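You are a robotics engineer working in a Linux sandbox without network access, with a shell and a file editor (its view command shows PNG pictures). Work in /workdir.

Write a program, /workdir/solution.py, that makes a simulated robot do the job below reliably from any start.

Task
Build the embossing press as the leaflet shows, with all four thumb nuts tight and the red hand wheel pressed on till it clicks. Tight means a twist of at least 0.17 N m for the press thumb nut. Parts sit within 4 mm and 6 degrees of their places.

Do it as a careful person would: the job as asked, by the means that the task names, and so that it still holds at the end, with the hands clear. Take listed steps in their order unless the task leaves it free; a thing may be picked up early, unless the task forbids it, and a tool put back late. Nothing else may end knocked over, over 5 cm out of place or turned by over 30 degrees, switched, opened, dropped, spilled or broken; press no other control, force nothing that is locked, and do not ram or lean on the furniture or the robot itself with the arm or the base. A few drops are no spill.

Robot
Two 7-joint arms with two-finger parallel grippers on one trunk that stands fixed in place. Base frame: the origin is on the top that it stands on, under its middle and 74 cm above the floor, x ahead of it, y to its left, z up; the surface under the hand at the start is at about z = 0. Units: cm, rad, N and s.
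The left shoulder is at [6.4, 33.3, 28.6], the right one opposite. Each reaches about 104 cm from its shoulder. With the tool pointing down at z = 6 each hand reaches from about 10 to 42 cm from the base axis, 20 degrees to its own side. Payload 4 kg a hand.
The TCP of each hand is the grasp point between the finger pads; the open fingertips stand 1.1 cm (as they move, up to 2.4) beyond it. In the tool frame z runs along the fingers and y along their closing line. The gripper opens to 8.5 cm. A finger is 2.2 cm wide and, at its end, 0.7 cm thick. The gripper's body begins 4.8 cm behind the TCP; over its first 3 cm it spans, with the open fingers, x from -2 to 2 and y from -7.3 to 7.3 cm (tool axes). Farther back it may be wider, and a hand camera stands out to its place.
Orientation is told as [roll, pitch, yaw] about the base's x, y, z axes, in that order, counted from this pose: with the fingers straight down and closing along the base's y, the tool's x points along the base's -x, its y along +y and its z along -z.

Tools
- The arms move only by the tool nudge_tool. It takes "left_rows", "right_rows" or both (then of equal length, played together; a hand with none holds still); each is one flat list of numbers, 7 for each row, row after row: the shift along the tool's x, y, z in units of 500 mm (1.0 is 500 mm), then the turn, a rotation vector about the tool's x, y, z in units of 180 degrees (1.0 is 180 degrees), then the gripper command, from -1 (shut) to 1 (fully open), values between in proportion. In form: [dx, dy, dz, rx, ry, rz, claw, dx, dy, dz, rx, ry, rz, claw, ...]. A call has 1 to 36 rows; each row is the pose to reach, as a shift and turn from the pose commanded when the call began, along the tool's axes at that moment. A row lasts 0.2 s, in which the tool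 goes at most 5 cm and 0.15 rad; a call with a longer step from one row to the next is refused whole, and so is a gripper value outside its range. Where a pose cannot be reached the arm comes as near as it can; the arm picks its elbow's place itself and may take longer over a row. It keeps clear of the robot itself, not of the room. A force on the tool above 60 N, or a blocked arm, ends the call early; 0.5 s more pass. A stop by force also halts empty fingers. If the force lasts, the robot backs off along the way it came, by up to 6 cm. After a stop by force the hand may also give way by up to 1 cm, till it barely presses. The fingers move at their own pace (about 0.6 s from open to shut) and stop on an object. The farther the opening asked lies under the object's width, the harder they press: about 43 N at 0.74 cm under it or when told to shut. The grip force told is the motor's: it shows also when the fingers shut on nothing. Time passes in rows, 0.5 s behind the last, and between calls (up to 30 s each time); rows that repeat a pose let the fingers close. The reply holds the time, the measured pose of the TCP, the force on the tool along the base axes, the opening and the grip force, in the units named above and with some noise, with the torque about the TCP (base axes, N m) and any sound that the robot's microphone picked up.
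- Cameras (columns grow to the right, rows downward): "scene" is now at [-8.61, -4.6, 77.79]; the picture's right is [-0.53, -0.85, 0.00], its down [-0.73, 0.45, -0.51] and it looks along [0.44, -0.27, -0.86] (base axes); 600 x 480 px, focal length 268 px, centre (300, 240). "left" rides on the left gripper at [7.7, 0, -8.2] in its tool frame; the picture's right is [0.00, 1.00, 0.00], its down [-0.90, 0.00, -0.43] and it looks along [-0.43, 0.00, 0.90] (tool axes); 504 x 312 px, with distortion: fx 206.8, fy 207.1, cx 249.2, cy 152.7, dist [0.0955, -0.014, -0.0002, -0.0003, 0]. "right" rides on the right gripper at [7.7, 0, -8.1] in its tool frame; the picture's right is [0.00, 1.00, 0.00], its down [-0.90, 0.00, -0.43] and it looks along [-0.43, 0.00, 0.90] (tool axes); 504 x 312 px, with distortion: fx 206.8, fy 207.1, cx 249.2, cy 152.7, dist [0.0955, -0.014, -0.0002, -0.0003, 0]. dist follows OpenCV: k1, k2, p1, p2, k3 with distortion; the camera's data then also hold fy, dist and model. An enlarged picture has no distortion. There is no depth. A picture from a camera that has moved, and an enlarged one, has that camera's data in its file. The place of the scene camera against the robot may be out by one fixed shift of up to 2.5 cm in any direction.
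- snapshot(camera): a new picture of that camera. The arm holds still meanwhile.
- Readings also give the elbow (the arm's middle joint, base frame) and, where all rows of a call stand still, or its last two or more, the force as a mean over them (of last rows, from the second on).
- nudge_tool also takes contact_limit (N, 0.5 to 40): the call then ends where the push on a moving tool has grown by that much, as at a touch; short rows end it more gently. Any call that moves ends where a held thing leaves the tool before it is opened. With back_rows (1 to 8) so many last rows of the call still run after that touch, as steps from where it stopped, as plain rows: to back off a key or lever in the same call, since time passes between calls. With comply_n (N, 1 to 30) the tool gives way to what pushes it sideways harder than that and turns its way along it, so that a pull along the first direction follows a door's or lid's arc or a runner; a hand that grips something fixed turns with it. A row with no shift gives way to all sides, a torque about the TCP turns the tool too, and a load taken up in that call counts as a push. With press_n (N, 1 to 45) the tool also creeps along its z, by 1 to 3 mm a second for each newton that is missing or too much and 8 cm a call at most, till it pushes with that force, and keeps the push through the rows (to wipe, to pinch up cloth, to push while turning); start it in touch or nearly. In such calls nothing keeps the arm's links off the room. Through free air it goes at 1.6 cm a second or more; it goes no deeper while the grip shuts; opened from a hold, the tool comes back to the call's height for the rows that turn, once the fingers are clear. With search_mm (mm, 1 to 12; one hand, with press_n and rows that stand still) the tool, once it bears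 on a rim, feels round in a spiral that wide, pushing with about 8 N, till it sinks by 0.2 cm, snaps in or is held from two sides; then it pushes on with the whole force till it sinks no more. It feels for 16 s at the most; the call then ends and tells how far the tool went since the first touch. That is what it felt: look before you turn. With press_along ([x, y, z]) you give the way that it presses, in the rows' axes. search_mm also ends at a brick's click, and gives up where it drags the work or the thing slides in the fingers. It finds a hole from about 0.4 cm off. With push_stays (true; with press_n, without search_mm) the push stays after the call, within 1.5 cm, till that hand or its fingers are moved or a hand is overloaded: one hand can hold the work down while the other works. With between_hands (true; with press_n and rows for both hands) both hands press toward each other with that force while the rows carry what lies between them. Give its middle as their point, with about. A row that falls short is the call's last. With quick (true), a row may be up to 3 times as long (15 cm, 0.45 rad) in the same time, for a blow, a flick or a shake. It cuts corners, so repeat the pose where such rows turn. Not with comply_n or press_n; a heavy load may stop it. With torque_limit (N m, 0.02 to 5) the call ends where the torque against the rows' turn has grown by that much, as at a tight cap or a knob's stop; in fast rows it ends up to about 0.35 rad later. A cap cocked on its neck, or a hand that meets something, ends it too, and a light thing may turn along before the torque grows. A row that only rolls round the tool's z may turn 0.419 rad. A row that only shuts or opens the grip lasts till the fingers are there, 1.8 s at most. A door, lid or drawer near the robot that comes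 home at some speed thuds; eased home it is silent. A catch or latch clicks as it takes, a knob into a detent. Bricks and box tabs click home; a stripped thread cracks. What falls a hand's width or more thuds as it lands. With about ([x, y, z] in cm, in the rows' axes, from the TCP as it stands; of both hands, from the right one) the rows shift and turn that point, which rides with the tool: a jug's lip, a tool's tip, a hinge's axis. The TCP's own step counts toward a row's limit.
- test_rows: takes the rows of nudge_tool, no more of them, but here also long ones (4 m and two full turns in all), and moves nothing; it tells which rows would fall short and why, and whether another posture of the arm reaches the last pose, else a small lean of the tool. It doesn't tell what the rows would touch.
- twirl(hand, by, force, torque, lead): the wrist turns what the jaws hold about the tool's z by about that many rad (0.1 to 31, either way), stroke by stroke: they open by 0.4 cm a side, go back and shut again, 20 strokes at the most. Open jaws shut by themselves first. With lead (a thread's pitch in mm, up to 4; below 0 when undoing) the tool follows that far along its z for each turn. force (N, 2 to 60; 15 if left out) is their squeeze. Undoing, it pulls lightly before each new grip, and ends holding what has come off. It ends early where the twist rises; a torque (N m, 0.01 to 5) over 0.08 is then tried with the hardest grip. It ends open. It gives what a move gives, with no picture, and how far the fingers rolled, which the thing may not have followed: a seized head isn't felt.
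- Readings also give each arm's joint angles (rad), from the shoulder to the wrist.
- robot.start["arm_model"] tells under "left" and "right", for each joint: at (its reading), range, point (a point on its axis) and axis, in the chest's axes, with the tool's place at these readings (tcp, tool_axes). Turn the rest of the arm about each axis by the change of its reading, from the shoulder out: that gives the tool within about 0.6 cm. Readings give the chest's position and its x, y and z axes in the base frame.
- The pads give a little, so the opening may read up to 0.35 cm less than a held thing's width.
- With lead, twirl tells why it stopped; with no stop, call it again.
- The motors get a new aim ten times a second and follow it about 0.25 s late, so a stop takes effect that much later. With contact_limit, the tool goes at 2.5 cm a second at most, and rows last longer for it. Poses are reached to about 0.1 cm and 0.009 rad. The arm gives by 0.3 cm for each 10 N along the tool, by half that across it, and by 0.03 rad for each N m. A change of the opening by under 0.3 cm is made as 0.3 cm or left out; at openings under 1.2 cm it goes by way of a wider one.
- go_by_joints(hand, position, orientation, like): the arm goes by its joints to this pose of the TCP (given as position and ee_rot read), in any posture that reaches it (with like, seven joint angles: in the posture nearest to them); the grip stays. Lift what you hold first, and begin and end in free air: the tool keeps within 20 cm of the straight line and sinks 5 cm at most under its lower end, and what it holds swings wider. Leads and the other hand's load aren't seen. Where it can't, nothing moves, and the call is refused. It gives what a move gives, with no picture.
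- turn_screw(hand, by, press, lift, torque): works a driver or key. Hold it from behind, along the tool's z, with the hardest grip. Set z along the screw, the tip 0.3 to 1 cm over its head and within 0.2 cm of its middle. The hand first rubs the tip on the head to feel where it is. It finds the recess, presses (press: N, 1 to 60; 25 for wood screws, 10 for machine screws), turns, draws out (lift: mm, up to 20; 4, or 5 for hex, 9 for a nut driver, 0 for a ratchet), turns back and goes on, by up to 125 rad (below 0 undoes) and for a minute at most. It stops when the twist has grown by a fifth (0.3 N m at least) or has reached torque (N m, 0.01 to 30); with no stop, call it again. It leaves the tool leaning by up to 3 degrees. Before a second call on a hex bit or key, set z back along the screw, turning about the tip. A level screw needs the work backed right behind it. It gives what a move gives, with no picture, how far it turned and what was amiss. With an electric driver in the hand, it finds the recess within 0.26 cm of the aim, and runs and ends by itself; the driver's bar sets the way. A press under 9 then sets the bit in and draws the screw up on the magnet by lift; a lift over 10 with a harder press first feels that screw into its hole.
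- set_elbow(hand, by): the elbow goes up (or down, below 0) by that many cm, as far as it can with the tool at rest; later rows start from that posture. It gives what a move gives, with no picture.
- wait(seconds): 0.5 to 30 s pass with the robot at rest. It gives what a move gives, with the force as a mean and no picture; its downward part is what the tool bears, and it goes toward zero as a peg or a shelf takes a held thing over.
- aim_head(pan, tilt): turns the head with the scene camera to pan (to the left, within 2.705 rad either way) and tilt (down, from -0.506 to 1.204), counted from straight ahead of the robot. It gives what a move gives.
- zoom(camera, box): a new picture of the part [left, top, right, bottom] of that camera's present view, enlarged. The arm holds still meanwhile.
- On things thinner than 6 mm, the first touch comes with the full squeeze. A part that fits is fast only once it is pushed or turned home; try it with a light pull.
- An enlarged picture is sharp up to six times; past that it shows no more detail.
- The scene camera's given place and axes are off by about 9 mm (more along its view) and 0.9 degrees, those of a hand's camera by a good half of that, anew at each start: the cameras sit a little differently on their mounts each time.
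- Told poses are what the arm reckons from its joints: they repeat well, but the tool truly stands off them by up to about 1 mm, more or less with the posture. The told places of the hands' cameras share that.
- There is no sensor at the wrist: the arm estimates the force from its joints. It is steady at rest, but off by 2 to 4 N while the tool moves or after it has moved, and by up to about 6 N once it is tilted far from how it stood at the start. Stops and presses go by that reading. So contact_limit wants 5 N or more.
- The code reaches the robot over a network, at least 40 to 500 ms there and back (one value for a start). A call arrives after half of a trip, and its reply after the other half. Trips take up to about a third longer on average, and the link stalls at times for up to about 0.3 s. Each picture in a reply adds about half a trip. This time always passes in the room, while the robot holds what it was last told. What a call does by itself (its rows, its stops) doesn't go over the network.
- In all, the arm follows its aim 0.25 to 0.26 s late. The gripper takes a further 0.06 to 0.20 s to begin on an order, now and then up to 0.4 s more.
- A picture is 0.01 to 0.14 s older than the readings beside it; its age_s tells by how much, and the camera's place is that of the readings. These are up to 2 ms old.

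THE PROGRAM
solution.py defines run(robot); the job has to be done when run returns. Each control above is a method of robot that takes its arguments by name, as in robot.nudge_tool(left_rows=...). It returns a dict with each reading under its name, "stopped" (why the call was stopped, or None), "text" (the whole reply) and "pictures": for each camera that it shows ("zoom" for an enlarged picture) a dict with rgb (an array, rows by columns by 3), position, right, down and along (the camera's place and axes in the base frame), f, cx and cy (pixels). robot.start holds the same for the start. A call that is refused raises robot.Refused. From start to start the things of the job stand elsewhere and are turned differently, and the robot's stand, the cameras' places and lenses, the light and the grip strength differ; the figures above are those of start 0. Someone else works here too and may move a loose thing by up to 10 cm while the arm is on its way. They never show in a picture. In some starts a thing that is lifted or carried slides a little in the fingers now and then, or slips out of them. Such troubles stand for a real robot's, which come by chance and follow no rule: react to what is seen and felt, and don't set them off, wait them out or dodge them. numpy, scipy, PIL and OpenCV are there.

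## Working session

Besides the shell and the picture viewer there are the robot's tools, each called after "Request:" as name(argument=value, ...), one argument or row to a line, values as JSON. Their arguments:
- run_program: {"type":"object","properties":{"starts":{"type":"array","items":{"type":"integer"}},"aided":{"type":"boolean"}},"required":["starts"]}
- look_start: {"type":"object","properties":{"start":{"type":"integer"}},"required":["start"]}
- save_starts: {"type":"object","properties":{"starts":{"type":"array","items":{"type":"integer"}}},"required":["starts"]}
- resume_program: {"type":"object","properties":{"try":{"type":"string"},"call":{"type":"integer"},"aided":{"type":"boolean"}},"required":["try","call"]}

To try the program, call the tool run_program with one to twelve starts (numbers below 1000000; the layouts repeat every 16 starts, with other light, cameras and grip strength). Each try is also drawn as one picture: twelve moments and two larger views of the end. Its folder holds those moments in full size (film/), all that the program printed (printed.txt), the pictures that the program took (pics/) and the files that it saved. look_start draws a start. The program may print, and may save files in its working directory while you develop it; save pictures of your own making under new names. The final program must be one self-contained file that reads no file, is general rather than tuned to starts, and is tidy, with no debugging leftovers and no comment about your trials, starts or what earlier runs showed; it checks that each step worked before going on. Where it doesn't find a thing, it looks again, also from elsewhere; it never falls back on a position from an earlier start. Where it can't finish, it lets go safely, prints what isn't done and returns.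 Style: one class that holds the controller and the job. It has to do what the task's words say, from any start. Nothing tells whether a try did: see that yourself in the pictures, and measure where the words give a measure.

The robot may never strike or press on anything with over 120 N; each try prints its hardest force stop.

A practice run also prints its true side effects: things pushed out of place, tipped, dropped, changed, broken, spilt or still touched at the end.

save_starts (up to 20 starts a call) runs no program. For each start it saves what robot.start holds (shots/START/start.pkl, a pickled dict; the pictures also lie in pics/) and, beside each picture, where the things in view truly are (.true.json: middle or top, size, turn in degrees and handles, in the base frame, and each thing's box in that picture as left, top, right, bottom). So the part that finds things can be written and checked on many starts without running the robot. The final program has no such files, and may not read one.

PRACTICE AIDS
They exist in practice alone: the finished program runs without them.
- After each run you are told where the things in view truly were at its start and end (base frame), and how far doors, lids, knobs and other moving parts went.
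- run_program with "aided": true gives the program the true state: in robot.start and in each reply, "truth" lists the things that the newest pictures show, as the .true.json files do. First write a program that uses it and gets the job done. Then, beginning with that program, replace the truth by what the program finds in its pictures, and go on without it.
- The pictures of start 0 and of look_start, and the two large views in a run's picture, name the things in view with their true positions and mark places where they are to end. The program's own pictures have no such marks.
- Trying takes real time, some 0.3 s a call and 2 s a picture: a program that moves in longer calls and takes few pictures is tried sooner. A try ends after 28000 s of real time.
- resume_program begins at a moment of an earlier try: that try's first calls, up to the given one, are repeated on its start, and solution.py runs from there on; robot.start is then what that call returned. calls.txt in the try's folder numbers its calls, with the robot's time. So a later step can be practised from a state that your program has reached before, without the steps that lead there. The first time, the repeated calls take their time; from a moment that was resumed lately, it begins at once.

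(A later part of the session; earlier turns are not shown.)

Request:
run_program(
  starts=[48,49,50,51,52,53,54,55],
  aided=true,
)

```text
start 48: the program ran to its end; ended at 523 s after 269 calls; force stops 0; side effects: none; picture: runs/019_start48/film.png
truly, at the start (base frame, cm): embossing press base middle [24.4, -40.5, 6.3], turned 169.0 degrees; teal side frame middle [21.2, -74.0, 5.0], turned 95.0 degrees; orange pressure block middle [17.6, -61.3, 1.7], turned 95.0 degrees; teal side frame middle [20.7, -68.5, 5.0], turned 95.0 degrees; orange pressure block middle [23.1, -60.8, 1.7], turned 95.0 degrees; steel roller middle [30.0, -65.7, 2.4], turned 111.0 degrees; black drive roller middle [37.5, -65.0, 2.4], turned -95.0 degrees; white press bed middle [30.6, -17.4, 1.9], turned 81.0 degrees; brass star die middle [37.1, -11.0, 1.6], turned 81.0 degrees; teal top plate middle [17.3, -12.0, 2.1], turned 81.0 degrees; press thumb nut middle [17.5, -0.6, 1.3], turned 81.0 degrees; press thumb nut middle [23.2, -1.5, 1.3], turned 81.0 degrees; press thumb nut middle [29.0, -2.3, 1.3], turned 81.0 degrees; press thumb nut middle [34.7, -3.2, 1.3], turned 81.0 degrees; red hand wheel middle [28.8, -9.0, 1.7], turned 81.0 degrees; iron type holder middle [6.0, -64.0, 1.1], turned 90.0 degrees
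truly, at the end (base frame, cm): embossing press base middle [35.5, -40.4, 6.3], turned -105.0 degrees; teal side frame middle [34.4, -44.3, 5.8], turned 75.0 degrees; orange pressure block middle [20.7, -70.6, 1.7], turned 96.0 degrees; teal side frame middle [36.5, -36.3, 5.8], turned 75.0 degrees; orange pressure block middle [36.5, -36.3, 9.0], turned 75.0 degrees; steel roller middle [35.5, -40.2, 3.3], turned 165.0 degrees; black drive roller middle [35.1, -41.4, 7.3], turned -15.0 degrees; white press bed middle [35.5, -40.4, 5.3], turned -105.0 degrees; brass star die middle [30.6, -39.0, 5.5], turned 75.0 degrees; teal top plate middle [17.3, -12.0, 2.1], turned 81.0 degrees; press thumb nut middle [17.5, -0.6, 1.3], turned 81.0 degrees; press thumb nut middle [23.2, -1.5, 1.3], turned 81.0 degrees; press thumb nut middle [29.0, -2.3, 1.3], turned 81.0 degrees; press thumb nut middle [34.7, -3.2, 1.3], turned 81.0 degrees; red hand wheel middle [28.8, -9.0, 1.7], turned 81.0 degrees; press roller tray middle [29.0, -65.8, 0.9], turned 95.0 degrees
0.0 observe 0.866 [ 0.017  0.006 -0.017  0.     0.003 -0.   ] 0.866 [-0.031 -0.013 -0.02  -0.    -0.001 -0.001]
   # 221 nudge_tool | row 29: CONTACT
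 221  450.3 lower row 29: CONTACT 0.049 [0. 0.]
 224  453.0 inspect drive roller 0.841 609.405 [ 0.048 -0.071  0.004 -0.     0.001 -0.006]
 224  453.0 === checkpoint block cpu 34
 224  453.0 plan block 0.304
 228  459.4 recheck block 0.865 [-0.035  0.091 -0.    -0.     0.     0.043]
 236  470.9 grip None 2.07 [-0.012  0.059  0.005  0.002 -0.002  0.   ]
 236  470.9 carry 0.361 [ 7.  7.  7.  7. 11. 15. 15. 17. 17. 17. 17. 17. 17.]
 239  478.6 observe 0.747 [ 0.013  0.067  0.042 -0.    -0.002  0.   ] 0.844 [ 0.064 -0.056  0.031 -0.001 -0.     0.   ]
 243  482.9 observe 0.755 [-0.016  0.027  0.023 -0.    -0.005  0.   ] 0.829 [-0.004 -0.007 -0.011 -0.001 -0.001  0.002]
   # 247 nudge_tool | row 22: CONTACT
 247  491.9 lower row 22: CONTACT -0.090 [0. 0.]
 250  494.2 inspect block 0.923 793.646 [ 0.046 -0.027 -0.016  0.008  0.    -0.01 ]
 250  494.2 === checkpoint block cpu 37
 250  494.2 plan block 0.299
 254  501.4 recheck block 0.864 [ 0.055  0.066 -0.    -0.     0.     0.036]
 262  512.9 grip None 0. [-0.041 -0.038  0.093 -0.002 -0.003  0.001]
Traceback (most recent call last):
  File "solution.py", line 1350, in run
    try: (globals().get('experiment') or Dev.build)(b)
         ~~~~~~~~~~~~~~~~~~~~~~~~~~~~~~~~~~~~~~~~~~^^^
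  File "solution.py", line 1276, in build
    self.fit_part(self.todo[0])
    ~~~~~~~~~~~~~^^^^^^^^^^^^^^
  File "solution.py", line 1172, in fit_part
    raise RuntimeError("no grip")
RuntimeError: no grip
 264  515.8 === checkpoint trouble cpu 37
[('embossing press base', [35.5, -40.4, 6.3], -105.0, 0), ('teal side frame', [34.4, -44.3, 5.8], 75.0, 0), ('orange pressure block', [20.7, -70.6, 1.7], 96.0, 0), ('teal side frame', [36.5, -36.3, 5.8], 75.0, 0), ('orange pressure block', [36.5, -36.3, 9.0], 75.0, 0), ('steel roller', [35.5, -40.2, 3.3], 165.0, 90), ('black drive roller', [35.1, -41.4, 7.3], -15.0, 90), ('white press bed', [35.5, -40.4, 5.3], -105.0, 0), ('brass star die', [30.6, -39.0, 5.5], 75.0, 0), ('teal top plate', [17.3, -12.0, 2.1], 81.0, 0), ('press thumb nut', [17.5, -0.6, 1.3], 81.0, 0), ('press thumb nut', [23.2, -1.5, 1.3], 81.0, 0), ('press thumb nut', [29.0, -2.3, 1.3], 81.0, 0), ('press thumb nut', [34.7, -3.2, 1.3], 81.0, 0), ('red hand wheel', [28.8, -9.0, 1.7], 81.0, 0), ('press roller tray', [29.0, -65.8, 0.9], 95.0, 0)]
 269  522.4 === checkpoint end cpu 38

start 49: the program ran to its end; ended at 346 s after 206 calls; force stops 0; side effects: none; picture: runs/019_start49/film.png
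truly, at the start (base frame, cm): embossing press base middle [24.5, -36.4, 6.3], turned 22.0 degrees; teal side frame middle [21.7, -72.8, 5.0], turned 91.0 degrees; orange pressure block middle [18.9, -59.8, 1.7], turned 91.0 degrees; teal side frame middle [21.6, -67.3, 5.0], turned 91.0 degrees; orange pressure block middle [24.4, -59.7, 1.7], turned 91.0 degrees; steel roller middle [31.0, -65.1, 2.4], turned 107.0 degrees; black drive roller middle [38.5, -64.9, 2.4], turned -99.0 degrees; white press bed middle [28.9, -16.5, 1.9], turned 89.0 degrees; brass star die middle [34.5, -9.3, 1.6], turned 89.0 degrees; teal top plate middle [14.9, -13.0, 2.1], turned 89.0 degrees; press thumb nut middle [13.6, -1.7, 1.3], turned 89.0 degrees; press thumb nut middle [19.4, -1.8, 1.3], turned 89.0 degrees; press thumb nut middle [25.2, -1.9, 1.3], turned 89.0 degrees; press thumb nut middle [31.0, -1.9, 1.3], turned 89.0 degrees; red hand wheel middle [26.0, -8.5, 1.7], turned 89.0 degrees; iron type holder middle [6.0, -64.0, 1.1], turned 90.0 degrees
truly, at the end (base frame, cm): embossing press base middle [35.5, -38.5, 6.3], turned -100.0 degrees; teal side frame middle [34.8, -42.5, 5.8], turned 80.0 degrees; orange pressure block middle [18.9, -59.8, 1.7], turned 91.0 degrees; teal side frame middle [36.3, -34.4, 5.8], turned 80.0 degrees; orange pressure block middle [24.4, -59.7, 1.7], turned 91.0 degrees; steel roller middle [31.0, -65.1, 2.4], turned 179.0 degrees; black drive roller middle [38.5, -64.9, 2.4], turned -119.0 degrees; white press bed middle [28.9, -16.5, 1.9], turned 89.0 degrees; brass star die middle [34.5, -9.3, 1.6], turned 89.0 degrees; teal top plate middle [14.9, -13.0, 2.1], turned 89.0 degrees; press thumb nut middle [13.6, -1.7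, 1.3], turned 89.0 degrees; press thumb nut middle [19.4, -1.8, 1.3], turned 89.0 degrees; press thumb nut middle [25.2, -1.9, 1.3], turned 89.0 degrees; press thumb nut middle [31.0, -1.9, 1.3], turned 89.0 degrees; red hand wheel middle [26.0, -8.5, 1.7], turned 89.0 degrees; press roller tray middle [30.0, -65.1, 0.9], turned 91.0 degrees
 nudge_tool | row 4: CONTACT
 165  299.8 lower row 4: CONTACT 0.230 [ 0.121 -0.088]
   # 168 nudge_tool | row 5: CONTACT
 168  303.2 lower row 5: CONTACT 0.230 [0.24 0.  ]
   # 171 nudge_tool | row 4: CONTACT
 171  306.7 lower row 4: CONTACT 0.220 [0.208 0.12 ]
   # 174 nudge_tool | row 5: CONTACT
 174  310.1 lower row 5: CONTACT 0.260 [0.12  0.208]
   # 177 nudge_tool | row 4: CONTACT
 177  313.7 lower row 4: CONTACT 0.210 [0.   0.24]
   # 180 nudge_tool | row 5: CONTACT
 180  317.1 lower row 5: CONTACT 0.230 [-0.12   0.208]
   # 183 nudge_tool | row 4: CONTACT
 183  320.5 lower row 4: CONTACT 0.230 [-0.208  0.12 ]
   # 186 nudge_tool | row 4: CONTACT
 186  323.8 lower row 4: CONTACT 0.221 [-0.24  0.  ]
   # 189 nudge_tool | row 4: CONTACT
 189  327.2 lower row 4: CONTACT 0.240 [-0.208 -0.12 ]
   # 192 nudge_tool | row 4: CONTACT
 192  330.5 lower row 4: CONTACT 0.219 [-0.12  -0.208]
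   # 195 nudge_tool | row 4: CONTACT
 195  333.7 lower row 4: CONTACT 0.219 [-0.   -0.24]
   # 198 nudge_tool | row 5: CONTACT
 198  337.2 lower row 5: CONTACT 0.209 [ 0.12  -0.208]
   # 201 nudge_tool | row 4: CONTACT
 201  340.7 lower row 4: CONTACT 0.209 [ 0.208 -0.12 ]
Traceback (most recent call last):
  File "solution.py", line 1350, in run
    try: (globals().get('experiment') or Dev.build)(b)
         ~~~~~~~~~~~~~~~~~~~~~~~~~~~~~~~~~~~~~~~~~~^^^
  File "solution.py", line 1276, in build
    self.fit_part(self.todo[0])
    ~~~~~~~~~~~~~^^^^^^^^^^^^^^
  File "solution.py", line 1181, in fit_part
    raise RuntimeError(f"the {name} did not go home")
RuntimeError: the frame did not go home
 201  340.7 === checkpoint trouble cpu 26
[('embossing press base', [35.5, -38.5, 6.3], -100.0, 0), ('teal side frame', [34.8, -42.5, 5.8], 80.0, 0), ('orange pressure block', [18.9, -59.8, 1.7], 91.0, 0), ('teal side frame', [36.3, -34.4, 5.8], 80.0, 0), ('orange pressure block', [24.4, -59.7, 1.7], 91.0, 0), ('steel roller', [31.0, -65.1, 2.4], 179.0, 90), ('black drive roller', [38.5, -64.9, 2.4], -119.0, 90), ('white press bed', [28.9, -16.5, 1.9], 89.0, 0), ('brass star die', [34.5, -9.3, 1.6], 89.0, 0), ('teal top plate', [14.9, -13.0, 2.1], 89.0, 0), ('press thumb nut', [13.6, -1.7, 1.3], 89.0, 0), ('press thumb nut', [19.4, -1.8, 1.3], 89.0, 0), ('press thumb nut', [25.2, -1.9, 1.3], 89.0, 0), ('press thumb nut', [31.0, -1.9, 1.3], 89.0, 0), ('red hand wheel', [26.0, -8.5, 1.7], 89.0, 0), ('press roller tray', [30.0, -65.1, 0.9], 91.0, 0)]
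 206  346.3 === checkpoint end cpu 26

start 50: the program ran to its end; ended at 969 s after 484 calls; force stops 0; side effects: none; picture: runs/019_start50/film.png
truly, at the start (base frame, cm): embossing press base middle [27.7, -37.7, 6.3], turned -103.0 degrees; teal side frame middle [19.3, -70.4, 5.0], turned 87.0 degrees; orange pressure block middle [17.6, -57.3, 1.7], turned 87.0 degrees; teal side frame middle [19.6, -64.9, 5.0], turned 87.0 degrees; orange pressure block middle [23.1, -57.6, 1.7], turned 87.0 degrees; steel roller middle [29.2, -63.5, 2.4], turned 102.0 degrees; black drive roller middle [36.7, -63.8, 2.4], turned -103.0 degrees; white press bed middle [33.4, -16.0, 1.9], turned 87.0 degrees; brass star die middle [39.2, -8.9, 1.6], turned 87.0 degrees; teal top plate middle [19.5, -12.1, 2.1], turned 87.0 degrees; press thumb nut middle [18.5, -0.7, 1.3], turned 87.0 degrees; press thumb nut middle [24.3, -1.0, 1.3], turned 87.0 degrees; press thumb nut middle [30.1, -1.2, 1.3], turned 87.0 degrees; press thumb nut middle [35.9, -1.5, 1.3], turned 87.0 degrees; red hand wheel middle [30.7, -7.9, 1.7], turned 87.0 degrees; press bed tray middle [29.2, -9.0, 0.8], turned 87.0 degrees
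truly, at the end (base frame, cm): embossing press base middle [35.8, -37.5, 6.3], turned -99.0 degrees; teal side frame middle [35.2, -41.5, 5.8], turned 81.0 degrees; orange pressure block middle [35.2, -41.5, 9.0], turned 81.0 degrees; teal side frame middle [36.4, -33.4, 5.8], turned 81.0 degrees; steel roller middle [35.8, -37.4, 3.3], turned 171.0 degrees; white press bed middle [35.9, -37.5, 5.3], turned -98.0 degrees; brass star die middle [30.9, -36.8, 5.5], turned 82.0 degrees; teal top plate middle [35.8, -37.4, 11.7], turned 81.0 degrees; press thumb nut middle [39.0, -33.8, 12.2], turned 19.0 degrees; press thumb nut middle [32.6, -41.1, 12.2], turned 16.0 degrees; press thumb nut middle [37.7, -41.9, 12.2], turned 24.0 degrees; press thumb nut middle [33.8, -33.0, 12.2], turned 52.0 degrees; red hand wheel middle [34.8, -43.9, 7.3], turned 171.0 degrees; press roller tray middle [28.3, -63.4, 0.9], turned 87.0 degrees; press bed tray middle [29.2, -9.0, 0.8], turned 87.0 degrees; iron type holder middle [6.0, -64.0, 1.1], turned 90.0 degrees
CT 1.612 [0. 0.]
   # 402 nudge_tool | row 4: CONTACT
 402  799.6 lower row 4: CONTACT 1.622 [0.07 0.  ]
   # 405 nudge_tool | row 10: CONTACT
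 405  805.3 lower row 10: CONTACT 0.632 [-0.07  0.  ]
 408  808.2 inspect nut 0.652 734.898 [ 0.041 -0.065  0.408 -0.004 -0.003  0.   ]
 408  808.2 === checkpoint nut cpu 46
 408  808.2 plan nut 0.153
 411  815.8 recheck nut 0.766 [-0.042 -0.053  0.    -0.     0.     0.   ]
 419  829.0 grip None 2.22 [-0.006 -0.015 -0.001 -0.004  0.003 -0.   ]
 419  829.0 carry 0.090 [ 6.  6.  6.  6.  6.  6.  8. 13. 15. 16. 17. 17. 17.]
 422  837.5 observe 0.801 [ 0.043 -0.011  0.053 -0.    -0.003 -0.   ] 0.805 [-0.022  0.029  0.009  0.    -0.001 -0.002]
   # 426 nudge_tool | row 11: CONTACT
 426  845.6 lower row 11: CONTACT 0.659 [0. 0.]
 429  848.5 inspect nut 0.667 719.702 [-0.046 -0.073  0.463 -0.007  0.006 -0.   ]
 429  848.5 === checkpoint nut cpu 48
 429  848.5 plan nut 0.081
 432  855.2 recheck nut 0.717 [ 0.02   0.005  0.    -0.    -0.    -0.   ]
 440  868.6 grip None 2.42 [-0.012  0.002 -0.061  0.003  0.002 -0.009]
 440  868.6 carry 0.143 [ 6.  6.  6.  6.  6.  6.  6.  6.  9. 14. 15. 16. 16.]
 443  876.7 observe 0.844 [-0.017 -0.023  0.05  -0.    -0.004 -0.   ] 0.788 [ 0.018 -0.023 -0.008 -0.     0.     0.001]
   # 447 nudge_tool | row 12: CONTACT
 447  885.1 lower row 12: CONTACT 0.640 [0. 0.]
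 450  887.9 inspect nut 0.616 724.673 [ 0.01  -0.053  0.429 -0.006  0.002 -0.   ]
 450  887.9 === checkpoint wheel cpu 50
 450  887.9 plan wheel 3.408
 453  896.4 recheck wheel 0.557 [-0.019 -0.039  0.    -0.    -0.    -0.   ]
 461  910.1 grip None 5.19 [ 0.033  0.021  0.05  -0.001  0.005 -0.008]
 461  910.1 carry -2.359 [ 5.  6.  6.  7. 12. 15. 17. 18. 18. 18. 18. 17. 14.]
 461  910.1 carry -3.512 [ 5.  6.  6.  6. 11. 16. 17. 18. 18. 18. 18. 17. 16.]
 461  910.1 carry -2.359 [ 6.  6.  6.  7. 12. 15. 17. 18. 18. 18. 17. 17. 14.]
 461  910.1 carry 0.085 [ 6.  6.  6.  7. 11. 16. 17. 17. 18. 18. 17. 17. 15.]
 465  924.9 observe 0.610 [ 0.021 -0.018  0.087 -0.     0.004 -0.   ] 0.859 [-0.078  0.052  0.041 -0.    -0.    -0.003]
 469  934.4 lower None -0.080 [0. 0.]
 472  937.8 inspect wheel 0.505 836.181 [ 0.041  0.02   0.105 -0.001 -0.001 -0.   ]
   # 476 nudge_tool | row 13: CONTACT
   # 479 nudge_tool | row 17: CONTACT
 479  957.5 touch row 17: CONTACT [-0.318  0.042  0.26 ]
   # 480 nudge_tool | heard: snap
 480  960.8 pushed 26 [-0.691 -0.048  0.081] [25.374  1.42   0.9  ] [-4.932  1.174 -2.3  ]
 484  969.2 === checkpoint end cpu 52

start 51: the program ran to its end; ended at 415 s after 202 calls; force stops 0; side effects: none; picture: runs/019_start51/film.png
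truly, at the start (base frame, cm): embossing press base middle [26.7, -41.2, 6.3], turned 107.0 degrees; teal side frame middle [21.6, -72.5, 5.0], turned 90.0 degrees; orange pressure block middle [19.0, -59.5, 1.7], turned 90.0 degrees; teal side frame middle [21.6, -67.0, 5.0], turned 90.0 degrees; orange pressure block middle [24.5, -59.5, 1.7], turned 90.0 degrees; steel roller middle [31.1, -64.9, 2.4], turned 106.0 degrees; black drive roller middle [38.6, -64.8, 2.4], turned -100.0 degrees; white press bed middle [32.7, -21.9, 1.9], turned 91.0 degrees; brass star die middle [38.0, -14.5, 1.6], turned 91.0 degrees; teal top plate middle [18.6, -18.9, 2.1], turned 91.0 degrees; press thumb nut middle [16.9, -7.7, 1.3], turned 91.0 degrees; press thumb nut middle [22.7, -7.5, 1.3], turned 91.0 degrees; press thumb nut middle [28.5, -7.4, 1.3], turned 91.0 degrees; press thumb nut middle [34.3, -7.3, 1.3], turned 91.0 degrees; red hand wheel middle [29.5, -14.0, 1.7], turned 91.0 degrees; iron type holder middle [6.0, -64.0, 1.1], turned 90.0 degrees
truly, at the end (base frame, cm): embossing press base middle [30.8, -41.2, 6.3], turned -109.0 degrees; teal side frame middle [29.4, -45.1, 5.8], turned 71.0 degrees; orange pressure block middle [19.0, -59.5, 1.7], turned 90.0 degrees; teal side frame middle [32.1, -37.3, 5.8], turned 71.0 degrees; orange pressure block middle [24.5, -59.5, 1.7], turned 90.0 degrees; steel roller middle [30.8, -41.1, 3.3], turned 161.0 degrees; black drive roller middle [38.5, -64.8, 2.4], turned -1.0 degrees; white press bed middle [30.5, -41.1, 5.3], turned -109.0 degrees; brass star die middle [38.0, -14.5, 1.6], turned 91.0 degrees; teal top plate middle [18.6, -18.9, 2.1], turned 91.0 degrees; press thumb nut middle [16.9,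 -7.7, 1.3], turned 91.0 degrees; press thumb nut middle [22.7, -7.5, 1.3], turned 91.0 degrees; press thumb nut middle [28.5, -7.4, 1.3], turned 91.0 degrees; press thumb nut middle [34.3, -7.3, 1.3], turned 91.0 degrees; red hand wheel middle [29.5, -14.0, 1.7], turned 91.0 degrees; press roller tray middle [30.0, -65.0, 0.9], turned 90.0 degrees
 -0.005]
 167  350.2 === checkpoint bed cpu 32
 167  350.2 plan bed 2.689
 171  366.4 recheck bed 0.788 [ 0.116  0.12   0.    -0.    -0.     0.001]
 179  378.6 grip None 5.6 [-0.     0.051 -0.091  0.001  0.002  0.006]
 179  378.6 carry -3.023 [ 5.  5.  5.  5.  6. 11. 16. 16. 16. 16. 16. 16. 16.]
 179  378.6 carry 0.178 [ 6. 11. 16. 16. 16. 16. 16. 16. 16. 16. 16. 16. 16.]
 183  391.9 observe 0.733 [-0.04  -0.041 -0.094 -0.    -0.006  0.003] 0.829 [-0.029 -0.055 -0.028 -0.001 -0.    -0.003]
 187  397.0 observe 0.845 [ 0.018  0.011 -0.045 -0.     0.015  0.   ] 0.730 [-0.27  -0.074  0.    -0.     0.    -0.002]
   # 191 nudge_tool | row 5: CONTACT
 191  402.2 lower row 5: CONTACT 0.553 [0. 0.]
   # 194 nudge_tool | row 6: CONTACT
 194  406.1 lower row 6: CONTACT 0.139 [0.07 0.  ]
 197  408.4 inspect bed 0.825 1331.686 [ 0.251 -0.019  0.224  0.004 -0.003 -0.003]
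 197  408.4 === checkpoint die cpu 35
 197  408.4 plan die inf
Traceback (most recent call last):
  File "solution.py", line 1350, in run
    try: (globals().get('experiment') or Dev.build)(b)
         ~~~~~~~~~~~~~~~~~~~~~~~~~~~~~~~~~~~~~~~~~~^^^
  File "solution.py", line 1276, in build
    self.fit_part(self.todo[0])
    ~~~~~~~~~~~~~^^^^^^^^^^^^^^
  File "solution.py", line 1170, in fit_part
    path = self.take(thing, GRIPS[name], ends)
  File "solution.py", line 1038, in take
    G, path = self.plan(thing, grips, ends(), back)
              ~~~~~~~~~^^^^^^^^^^^^^^^^^^^^^^^^^^^^
  File "solution.py", line 1031, in plan
    raise RuntimeError(f"the {thing.name} is out of reach")
RuntimeError: the die is out of reach
 197  408.4 === checkpoint trouble cpu 35
[('embossing press base', [30.8, -41.2, 6.3], -109.0, 0), ('teal side frame', [29.4, -45.1, 5.8], 71.0, 0), ('orange pressure block', [19.0, -59.5, 1.7], 90.0, 0), ('teal side frame', [32.1, -37.3, 5.8], 71.0, 0), ('orange pressure block', [24.5, -59.5, 1.7], 90.0, 0), ('steel roller', [30.8, -41.1, 3.3], 161.0, 90), ('black drive roller', [38.5, -64.8, 2.4], -1.0, 90), ('white press bed', [30.5, -41.1, 5.3], -109.0, 0), ('brass star die', [38.0, -14.5, 1.6], 91.0, 0), ('teal top plate', [18.6, -18.9, 2.1], 91.0, 0), ('press thumb nut', [16.9, -7.7, 1.3], 91.0, 0), ('press thumb nut', [22.7, -7.5, 1.3], 91.0, 0), ('press thumb nut', [28.5, -7.4, 1.3], 91.0, 0), ('press thumb nut', [34.3, -7.3, 1.3], 91.0, 0), ('red hand wheel', [29.5, -14.0, 1.7], 91.0, 0), ('press roller tray', [30.0, -65.0, 0.9], 90.0, 0)]
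 202  414.7 === checkpoint end cpu 35

start 52: the program ran to its end; ended at 782 s after 432 calls; force stops 0; side effects: none; picture: runs/019_start52/film.png
truly, at the start (base frame, cm): embossing press base middle [43.8, 25.0, 6.3], turned 83.0 degrees; teal side frame middle [12.5, 5.1, 5.0], turned 42.0 degrees; orange pressure block middle [20.5, 15.6, 1.7], turned 42.0 degrees; teal side frame middle [16.6, 8.7, 5.0], turned 42.0 degrees; orange pressure block middle [24.2, 11.5, 1.7], turned 42.0 degrees; steel roller middle [24.4, 3.0, 2.4], turned 57.0 degrees; black drive roller middle [29.4, -2.6, 2.4], turned -148.0 degrees; white press bed middle [61.3, 37.9, 1.9], turned 47.0 degrees; brass star die middle [70.3, 39.5, 1.6], turned 47.0 degrees; teal top plate middle [53.2, 49.8, 2.1], turned 47.0 degrees; press thumb nut middle [59.8, 59.1, 1.3], turned 47.0 degrees; press thumb nut middle [64.1, 55.2, 1.3], turned 47.0 degrees; press thumb nut middle [68.3, 51.2, 1.3], turned 47.0 degrees; press thumb nut middle [72.6, 47.3, 1.3], turned 47.0 degrees; red hand wheel middle [64.5, 45.8, 1.7], turned 47.0 degrees; embossing press leaflet middle [23.5, 56.2, 13.3], turned 46.0 degrees
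truly, at the end (base frame, cm): embossing press base middle [43.8, 24.9, 6.3], turned 82.0 degrees; teal side frame middle [44.4, 29.0, 5.8], turned 82.0 degrees; orange pressure block middle [44.4, 29.0, 9.0], turned 82.0 degrees; teal side frame middle [43.3, 20.7, 5.8], turned 82.0 degrees; orange pressure block middle [43.3, 20.8, 9.0], turned 82.0 degrees; steel roller middle [43.9, 24.7, 3.3], turned 172.0 degrees; black drive roller middle [44.0, 25.8, 7.3], turned 172.0 degrees; white press bed middle [43.5, 24.9, 5.3], turned 83.0 degrees; brass star die middle [48.5, 24.2, 5.5], turned -97.0 degrees; teal top plate middle [43.9, 24.9, 11.7], turned 82.0 degrees; press thumb nut middle [40.7, 21.1, 12.2], turned 15.0 degrees; press thumb nut middle [41.8, 29.3, 12.2], turned 10.0 degrees; press thumb nut middle [47.0, 28.6, 12.2], turned 40.0 degrees; press thumb nut middle [45.9, 20.4, 12.2], turned 10.0 degrees; red hand wheel middle [44.7, 31.4, 7.3], turned 172.0 degrees; roller handle middle [43.9, 56.6, 2.5], turned 45.0 degrees
dge_tool | row 13: CONTACT
 344  630.8 lower row 13: CONTACT 0.556 [0. 0.]
 347  633.1 inspect nut 0.642 728.308 [-0.094 -0.001  0.473 -0.001  0.006  0.001]
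 347  633.1 === checkpoint nut cpu 44
 347  633.1 plan nut 0.535
 350  639.0 recheck nut 0.764 [-0.007  0.014  0.     0.     0.    -0.   ]
 358  649.4 grip None 2.39 [-0.041 -0.111  0.049  0.001 -0.002 -0.006]
 358  649.4 carry 0.686 [ 6.  7.  7.  7.  7.  6.  6.  6.  7. 12. 16. 16. 16.]
 361  657.0 observe 0.786 [-0.016 -0.046  0.089 -0.     0.007 -0.   ] 0.763 [ 0.011  0.02   0.002  0.001  0.001 -0.001]
   # 365 nudge_tool | row 6: CONTACT
 365  662.2 lower row 6: CONTACT 1.524 [0. 0.]
   # 368 nudge_tool | row 5: CONTACT
 368  665.7 lower row 5: CONTACT 1.554 [0.07 0.  ]
   # 371 nudge_tool | row 5: CONTACT
 371  669.3 lower row 5: CONTACT 1.544 [-0.07  0.  ]
   # 374 nudge_tool | row 4: CONTACT
 374  672.8 lower row 4: CONTACT 1.544 [0.035 0.061]
   # 377 nudge_tool | row 11: CONTACT
 377  677.6 lower row 11: CONTACT 0.544 [-0.035 -0.061]
 380  679.9 inspect nut 0.668 713.837 [-0.072 -0.053  0.473 -0.001  0.006  0.   ]
 380  679.9 === checkpoint nut cpu 46
 380  679.9 plan nut 0.131
 383  684.6 recheck nut 0.764 [ 0.127  0.051  0.    -0.     0.    -0.   ]
 391  694.6 grip None 2.2 [-0.004  0.016  0.029  0.007  0.002 -0.   ]
 391  694.6 carry 0.552 [ 6.  6.  6.  6.  6.  6. 11. 15. 16. 16. 17. 17. 17.]
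 394  702.6 observe 0.829 [-0.077  0.025  0.033  0.     0.003  0.   ] 0.767 [-0.021  0.011 -0.015  0.    -0.     0.001]
   # 398 nudge_tool | row 13: CONTACT
 398  709.4 lower row 13: CONTACT 0.445 [0. 0.]
 401  711.7 inspect nut 0.674 729.695 [-0.102 -0.047  0.434 -0.005  0.003  0.   ]
 401  711.7 === checkpoint wheel cpu 48
 401  711.7 plan wheel 3.111
 404  721.4 recheck wheel 0.548 [ 0.042  0.06  -0.     0.     0.    -0.   ]
 410  730.2 grip None 5.05 [-0.007  0.01  -0.005 -0.    -0.001  0.   ]
 410  730.2 carry 0.709 [ 5.  6.  6.  6.  6.  7.  7.  7.  7.  7.  7.  8. 11.]
 413  737.7 observe 0.665 [ 0.161  0.042 -0.004  0.     0.005  0.   ] 0.833 [-0.048  0.017  0.011 -0.    -0.    -0.004]
 417  745.4 lower None -0.031 [0. 0.]
 420  748.1 inspect wheel 0.505 907.535 [-0.036  0.043  0.2   -0.003 -0.001  0.   ]
   # 424 nudge_tool | row 10: CONTACT
   # 427 nudge_tool | row 18: CONTACT
 427  771.6 touch row 18: CONTACT [-0.339  0.013  0.317]
   # 428 nudge_tool | heard: snap
 428  774.6 pushed 26 [-0.88  -0.071  0.117] [25.705 -0.636  1.6  ] [-7.463 -2.298  1.4  ]
 432  781.8 === checkpoint end cpu 50

start 53: the program ran to its end; ended at 390 s after 190 calls; force stops 0; side effects: none; picture: runs/019_start53/film.png
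truly, at the start (base frame, cm): embossing press base middle [23.4, -39.9, 6.3], turned -55.0 degrees; teal side frame middle [21.9, -73.3, 5.0], turned 88.0 degrees; orange pressure block middle [19.9, -60.2, 1.7], turned 88.0 degrees; teal side frame middle [22.1, -67.8, 5.0], turned 88.0 degrees; orange pressure block middle [25.4, -60.4, 1.7], turned 88.0 degrees; steel roller middle [31.7, -66.2, 2.4], turned 103.0 degrees; black drive roller middle [39.2, -66.4, 2.4], turned -102.0 degrees; white press bed middle [29.7, -17.6, 1.9], turned 89.0 degrees; brass star die middle [35.3, -10.4, 1.6], turned 89.0 degrees; teal top plate middle [15.7, -14.2, 2.1], turned 89.0 degrees; press thumb nut middle [14.4, -2.9, 1.3], turned 89.0 degrees; press thumb nut middle [20.2, -2.9, 1.3], turned 89.0 degrees; press thumb nut middle [26.0, -3.0, 1.3], turned 89.0 degrees; press thumb nut middle [31.8, -3.1, 1.3], turned 89.0 degrees; red hand wheel middle [26.8, -9.6, 1.7], turned 89.0 degrees; press bed tray middle [25.3, -10.8, 0.8], turned 89.0 degrees
truly, at the end (base frame, cm): embossing press base middle [34.3, -43.0, 6.3], turned 70.0 degrees; teal side frame middle [35.8, -39.1, 5.8], turned 70.0 degrees; orange pressure block middle [20.0, -60.2, 1.7], turned 88.0 degrees; teal side frame middle [33.0, -46.9, 5.8], turned 70.0 degrees; orange pressure block middle [25.4, -60.4, 1.7], turned 88.0 degrees; black drive roller middle [39.2, -66.4, 2.4], turned -5.0 degrees; white press bed middle [34.3, -43.0, 5.3], turned 70.0 degrees; brass star die middle [35.3, -10.4, 1.6], turned 89.0 degrees; teal top plate middle [15.7, -14.2, 2.1], turned 89.0 degrees; press thumb nut middle [14.4, -2.9, 1.3], turned 89.0 degrees; press thumb nut middle [20.2, -2.9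, 1.3], turned 89.0 degrees; press thumb nut middle [26.0, -3.0, 1.3], turned 89.0 degrees; press thumb nut middle [31.8, -3.1, 1.3], turned 89.0 degrees; red hand wheel middle [26.8, -9.6, 1.7], turned 89.0 degrees; iron type holder middle [6.0, -64.0, 1.1], turned 90.0 degrees; press roller tray middle [30.7, -66.2, 0.9], turned 88.0 degrees
0.097 -0.079  0.     0.012  0.002] 0.837 [-0.058 -0.002  0.013  0.     0.001 -0.001]
 147  313.6 observe 0.557 [ 0.054  0.005  0.032 -0.    -0.023  0.001] 0.791 [-0.004  0.045 -0.016 -0.     0.    -0.002]
   # 152 nudge_tool | row 19: CONTACT
 152  330.2 lower row 19: CONTACT 0.096 [0. 0.]
 155  332.9 inspect steel roller 0.590 564.922 [ 0.163 -0.005  0.017  0.     0.001  0.002]
 155  332.9 === checkpoint bed cpu 29
 155  332.9 plan bed 1.704
 159  340.1 recheck bed 0.697 [ 0.117  0.042  0.     0.    -0.    -0.003]
 167  353.2 grip None 5.61 [ 0.042  0.061  0.064 -0.     0.005 -0.002]
 167  353.2 carry 0.083 [ 5.  5.  5.  5.  5.  6. 11. 16. 16. 16. 16. 16. 16.]
 170  361.1 observe 0.884 [ 0.03   0.108 -0.025  0.     0.006  0.004] 0.794 [ 0.02  -0.049 -0.014  0.     0.    -0.003]
 174  366.6 observe 0.678 [ 0.053  0.011 -0.033  0.     0.002 -0.001] 0.802 [ 0.077  0.003  0.023 -0.    -0.001  0.003]
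   # 178 nudge_tool | row 9: CONTACT
 178  373.3 lower row 9: CONTACT 0.073 [0. 0.]
 181  375.9 inspect bed 0.956 644.395 [ 0.045 -0.02   0.099 -0.002 -0.003  0.002]
 181  375.9 === checkpoint die cpu 32
 181  375.9 plan die 0.781
 185  382.5 recheck die 0.304 [-0.644  0.133  0.    -0.    -0.     0.003]
Traceback (most recent call last):
  File "solution.py", line 1350, in run
    try: (globals().get('experiment') or Dev.build)(b)
         ~~~~~~~~~~~~~~~~~~~~~~~~~~~~~~~~~~~~~~~~~~^^^
  File "solution.py", line 1276, in build
    self.fit_part(self.todo[0])
    ~~~~~~~~~~~~~^^^^^^^^^^^^^^
  File "solution.py", line 1172, in fit_part
    raise RuntimeError("no grip")
RuntimeError: no grip
 185  382.5 === checkpoint trouble cpu 32
[('embossing press base', [34.3, -43.0, 6.3], 70.0, 0), ('teal side frame', [35.8, -39.1, 5.8], 70.0, 0), ('orange pressure block', [20.0, -60.2, 1.7], 88.0, 0), ('teal side frame', [33.0, -46.9, 5.8], 70.0, 0), ('orange pressure block', [25.4, -60.4, 1.7], 88.0, 0), ('steel roller', [34.4, -42.9, 3.3], -20.0, 90), ('black drive roller', [39.2, -66.4, 2.4], -5.0, 90), ('white press bed', [34.3, -43.0, 5.3], 70.0, 0), ('brass star die', [35.3, -10.4, 1.6], 89.0, 0), ('teal top plate', [15.7, -14.2, 2.1], 89.0, 0), ('press thumb nut', [14.4, -2.9, 1.3], 89.0, 0), ('press thumb nut', [20.2, -2.9, 1.3], 89.0, 0), ('press thumb nut', [26.0, -3.0, 1.3], 89.0, 0), ('press thumb nut', [31.8, -3.1, 1.3], 89.0, 0), ('red hand wheel', [26.8, -9.6, 1.7], 89.0, 0), ('iron type holder', [6.0, -64.0, 1.1], 90.0, 0)]
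 190  389.4 === checkpoint end cpu 33

start 54: the program ran to its end; ended at 203 s after 83 calls; force stops 0; side effects: none; picture: runs/019_start54/film.png
truly, at the start (base frame, cm): embossing press base middle [27.0, -36.4, 6.3], turned -101.0 degrees; teal side frame middle [22.6, -73.3, 5.0], turned 93.0 degrees; orange pressure block middle [19.5, -60.5, 1.7], turned 93.0 degrees; teal side frame middle [22.4, -67.8, 5.0], turned 93.0 degrees; orange pressure block middle [25.0, -60.2, 1.7], turned 93.0 degrees; steel roller middle [31.8, -65.4, 2.4], turned 108.0 degrees; black drive roller middle [39.3, -65.0, 2.4], turned -97.0 degrees; white press bed middle [33.5, -19.2, 1.9], turned 96.0 degrees; brass star die middle [38.2, -11.4, 1.6], turned 96.0 degrees; teal top plate middle [19.2, -17.3, 2.1], turned 96.0 degrees; press thumb nut middle [16.6, -6.2, 1.3], turned 96.0 degrees; press thumb nut middle [22.4, -5.7, 1.3], turned 96.0 degrees; press thumb nut middle [28.1, -5.1, 1.3], turned 96.0 degrees; press thumb nut middle [33.9, -4.5, 1.3], turned 96.0 degrees; red hand wheel middle [29.7, -11.6, 1.7], turned 96.0 degrees; press roller tray middle [30.8, -65.4, 0.9], turned 93.0 degrees
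truly, at the end (base frame, cm): embossing press base middle [36.0, -36.4, 6.3], turned -96.0 degrees; teal side frame middle [22.6, -73.3, 5.0], turned 93.0 degrees; orange pressure block middle [19.5, -60.5, 1.7], turned 93.0 degrees; teal side frame middle [22.4, -67.8, 5.0], turned 93.0 degrees; orange pressure block middle [25.0, -60.2, 1.7], turned 93.0 degrees; steel roller middle [31.8, -65.4, 2.4], turned 108.0 degrees; black drive roller middle [39.3, -65.0, 2.4], turned -97.0 degrees; white press bed middle [33.5, -19.2, 1.9], turned 96.0 degrees; brass star die middle [38.2, -11.4, 1.6], turned 96.0 degrees; teal top plate middle [19.2, -17.3, 2.1], turned 96.0 degrees; press thumb nut middle [16.6, -6.2, 1.3], turned 96.0 degrees; press thumb nut middle [22.4, -5.7, 1.3], turned 96.0 degrees; press thumb nut middle [28.1, -5.1, 1.3], turned 96.0 degrees; press thumb nut middle [33.9, -4.5, 1.3], turned 96.0 degrees; red hand wheel middle [29.7, -11.6, 1.7], turned 96.0 degrees; press roller tray middle [30.8, -65.4, 0.9], turned 93.0 degrees
  25   61.0 calibrated [ 0.297 -0.397  0.637 -0.001 -0.001  0.   ] 0.000 7.539
  40   99.5 things [] [('base', 0.96), ('wheel', 1.73), ('top plate', 1.13), ('frame', 1.04), ('bed', 1.0), ('frame', 0.96), ('steel roller', 0.94), ('die', 0.74), ('drive roller', 0.72), ('nut', 1.0), ('nut', 0.97), ('nut', 0.97), ('nut', 0.89), ('block', 0.98), ('block', 0.77)]
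  40   99.5 station [ 35.914 -36.35    0.   ] 13.038 0.000 30.108
  40   99.5 === checkpoint surveyed cpu 18
  40   99.5 plan base 3.692
  40   99.5 slide 0.077 wall faces 1
  40   99.5 plan base 3.692
  43  105.8 recheck base 0.827 [-0.015  0.032 -0.     0.    -0.     0.   ]
  51  123.3 grip None 1. [-0.051  0.052 -0.02  -0.005 -0.002 -0.002]
  52  128.4 slid None [-0.08   0.047  0.814 -0.003  0.001 -0.006] [  0.8   1.3 -16.5] [-0.17 -0.96  0.04] 1.16
  56  135.1 recheck base 0.783 [ 0.098 -0.009 -0.     0.    -0.     0.004]
  75  188.3 calibrated [ 0.303 -0.381  0.651 -0.    -0.001  0.   ] 0.000 7.051
  75  188.3 === checkpoint frame cpu 23
  75  188.3 plan frame 0.158
  78  194.7 recheck frame 0.562 [-0.054 -0.029 -0.     0.    -0.    -0.001]
Traceback (most recent call last):
  File "solution.py", line 1350, in run
    try: (globals().get('experiment') or Dev.build)(b)
         ~~~~~~~~~~~~~~~~~~~~~~~~~~~~~~~~~~~~~~~~~~^^^
  File "solution.py", line 1276, in build
    self.fit_part(self.todo[0])
    ~~~~~~~~~~~~~^^^^^^^^^^^^^^
  File "solution.py", line 1172, in fit_part
    raise RuntimeError("no grip")
RuntimeError: no grip
  78  194.7 === checkpoint trouble cpu 23
[('embossing press base', [36.0, -36.4, 6.3], -96.0, 0), ('teal side frame', [22.6, -73.3, 5.0], 93.0, 0), ('orange pressure block', [19.5, -60.5, 1.7], 93.0, 0), ('teal side frame', [22.4, -67.8, 5.0], 93.0, 0), ('orange pressure block', [25.0, -60.2, 1.7], 93.0, 0), ('steel roller', [31.8, -65.4, 2.4], 108.0, 90), ('black drive roller', [39.3, -65.0, 2.4], -97.0, 90), ('white press bed', [33.5, -19.2, 1.9], 96.0, 0), ('brass star die', [38.2, -11.4, 1.6], 96.0, 0), ('teal top plate', [19.2, -17.3, 2.1], 96.0, 0), ('press thumb nut', [16.6, -6.2, 1.3], 96.0, 0), ('press thumb nut', [22.4, -5.7, 1.3], 96.0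, 0), ('press thumb nut', [28.1, -5.1, 1.3], 96.0, 0), ('press thumb nut', [33.9, -4.5, 1.3], 96.0, 0), ('red hand wheel', [29.7, -11.6, 1.7], 96.0, 0), ('press roller tray', [30.8, -65.4, 0.9], 93.0, 0)]
  83  203.2 === checkpoint end cpu 23

start 55: the program ran to its end; ended at 789 s after 464 calls; force stops 0; side effects: none; picture: runs/019_start55/film.png
truly, at the start (base frame, cm): embossing press base middle [25.4, -37.3, 6.3], turned 154.0 degrees; teal side frame middle [19.9, -70.3, 5.0], turned 90.0 degrees; orange pressure block middle [17.5, -57.3, 1.7], turned 90.0 degrees; teal side frame middle [19.9, -64.8, 5.0], turned 90.0 degrees; orange pressure block middle [23.0, -57.3, 1.7], turned 90.0 degrees; steel roller middle [29.4, -62.8, 2.4], turned 105.0 degrees; black drive roller middle [36.9, -62.8, 2.4], turned -100.0 degrees; white press bed middle [34.4, -16.4, 1.9], turned 89.0 degrees; brass star die middle [40.1, -9.2, 1.6], turned 89.0 degrees; teal top plate middle [20.5, -12.7, 2.1], turned 89.0 degrees; press thumb nut middle [19.3, -1.4, 1.3], turned 89.0 degrees; press thumb nut middle [25.1, -1.6, 1.3], turned 89.0 degrees; press thumb nut middle [30.9, -1.7, 1.3], turned 89.0 degrees; press thumb nut middle [36.7, -1.8, 1.3], turned 89.0 degrees; red hand wheel middle [31.6, -8.3, 1.7], turned 89.0 degrees; press bed tray middle [30.1, -9.5, 0.8], turned 89.0 degrees
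truly, at the end (base frame, cm): embossing press base middle [35.1, -39.2, 6.3], turned -102.0 degrees; teal side frame middle [34.2, -43.2, 5.8], turned 78.0 degrees; orange pressure block middle [34.3, -43.2, 9.0], turned 78.0 degrees; teal side frame middle [36.0, -35.1, 5.8], turned 78.0 degrees; steel roller middle [35.1, -39.2, 3.3], turned 168.0 degrees; white press bed middle [35.1, -39.2, 5.3], turned -102.0 degrees; brass star die middle [30.1, -38.1, 5.5], turned 78.0 degrees; teal top plate middle [35.1, -39.2, 11.7], turned 78.0 degrees; press thumb nut middle [38.5, -35.7, 12.2], turned 16.0 degrees; press thumb nut middle [31.7, -42.7, 12.2], turned 9.0 degrees; press thumb nut middle [36.8, -43.8, 12.2], turned 21.0 degrees; press thumb nut middle [33.4, -34.7, 12.2], turned 51.0 degrees; red hand wheel middle [33.7, -45.6, 7.3], turned 168.0 degrees; press roller tray middle [28.4, -62.8, 0.9], turned 90.0 degrees; press bed tray middle [30.1, -9.5, 0.8], turned 89.0 degrees; iron type holder middle [6.0, -64.0, 1.1], turned 90.0 degrees
.003  0.   ] 0.853 [-0.001  0.018 -0.004 -0.001 -0.     0.   ]
   # 386 nudge_tool | row 12: CONTACT
 386  654.5 lower row 12: CONTACT 0.544 [0. 0.]
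 389  657.0 inspect nut 0.641 760.294 [-0.04  -0.025  0.466 -0.001  0.005  0.   ]
 389  657.0 === checkpoint nut cpu 46
 389  657.0 plan nut 0.194
 392  662.2 recheck nut 0.763 [-0.053 -0.03   0.    -0.     0.     0.   ]
 398  670.6 grip None 2.23 [-0.048  0.034  0.049  0.002 -0.    -0.   ]
 398  670.6 carry 0.075 [ 6.  6.  6.  6.  6.  6.  8. 13. 15. 16. 17. 17. 17.]
 401  678.6 observe 0.830 [ 0.05   0.007  0.09   0.    -0.009 -0.   ] 0.806 [ 0.016 -0.004  0.012  0.    -0.001 -0.001]
   # 405 nudge_tool | row 11: CONTACT
 405  684.9 lower row 11: CONTACT 0.585 [0. 0.]
 408  687.0 inspect nut 0.661 723.295 [-0.038 -0.057  0.444 -0.007  0.002  0.   ]
 408  687.0 === checkpoint nut cpu 47
 408  687.0 plan nut 0.081
 411  692.4 recheck nut 0.725 [ 0.026  0.032  0.    -0.    -0.    -0.   ]
 419  702.9 grip None 2.39 [-0.058  0.056  0.019  0.004 -0.002  0.   ]
 419  702.9 carry 0.127 [ 6.  6.  6.  6.  6.  6.  6.  6.  9. 14. 15. 16. 16.]
 422  710.3 observe 0.841 [ 0.004  0.009  0.085 -0.     0.004  0.   ] 0.830 [ 0.003 -0.03  -0.004 -0.     0.     0.001]
   # 426 nudge_tool | row 12: CONTACT
 426  717.0 lower row 12: CONTACT 0.593 [0. 0.]
 429  719.1 inspect nut 0.644 732.073 [ 0.012 -0.037  0.44  -0.006 -0.002 -0.   ]
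 429  719.1 === checkpoint wheel cpu 49
 429  719.1 plan wheel 3.408
 432  726.6 recheck wheel 0.548 [-0.003  0.012  0.    -0.    -0.    -0.   ]
 440  737.5 grip None 5.21 [ 0.049  0.076 -0.033  0.001 -0.    -0.003]
 440  737.5 carry -2.367 [ 6.  6.  6.  7. 12. 15. 17. 18. 18. 18. 18. 17. 14.]
 440  737.5 carry -3.556 [ 6.  6.  6.  6. 11. 14. 17. 18. 18. 18. 18. 17. 16.]
 440  737.5 carry -2.367 [ 6.  6.  6.  7. 12. 15. 17. 18. 18. 18. 18. 18. 14.]
 440  737.5 carry 0.093 [ 6.  6.  6.  7. 11. 14. 17. 18. 18. 18. 18. 18. 16.]
 444  751.1 observe 0.678 [ 0.113  0.039 -0.172  0.     0.009  0.   ] 0.902 [-0.097  0.065  0.054 -0.    -0.    -0.005]
   # 448 nudge_tool | row 16: CONTACT
 448  758.5 lower row 16: CONTACT 0.148 [0. 0.]
 451  760.6 inspect wheel 0.571 859.800 [ 0.058 -0.012  0.095 -0.     0.002 -0.   ]
   # 455 nudge_tool | row 14: CONTACT
   # 459 nudge_tool | row 18: CONTACT
 459  778.9 touch row 18: CONTACT [-0.287 -0.003  0.292]
   # 460 nudge_tool | heard: snap
 460  781.8 pushed 26 [-0.616  0.007  0.069] [26.065 -2.212  0.2  ] [-2.919 -0.225 -0.7  ]
 464  789.2 === checkpoint end cpu 51
```

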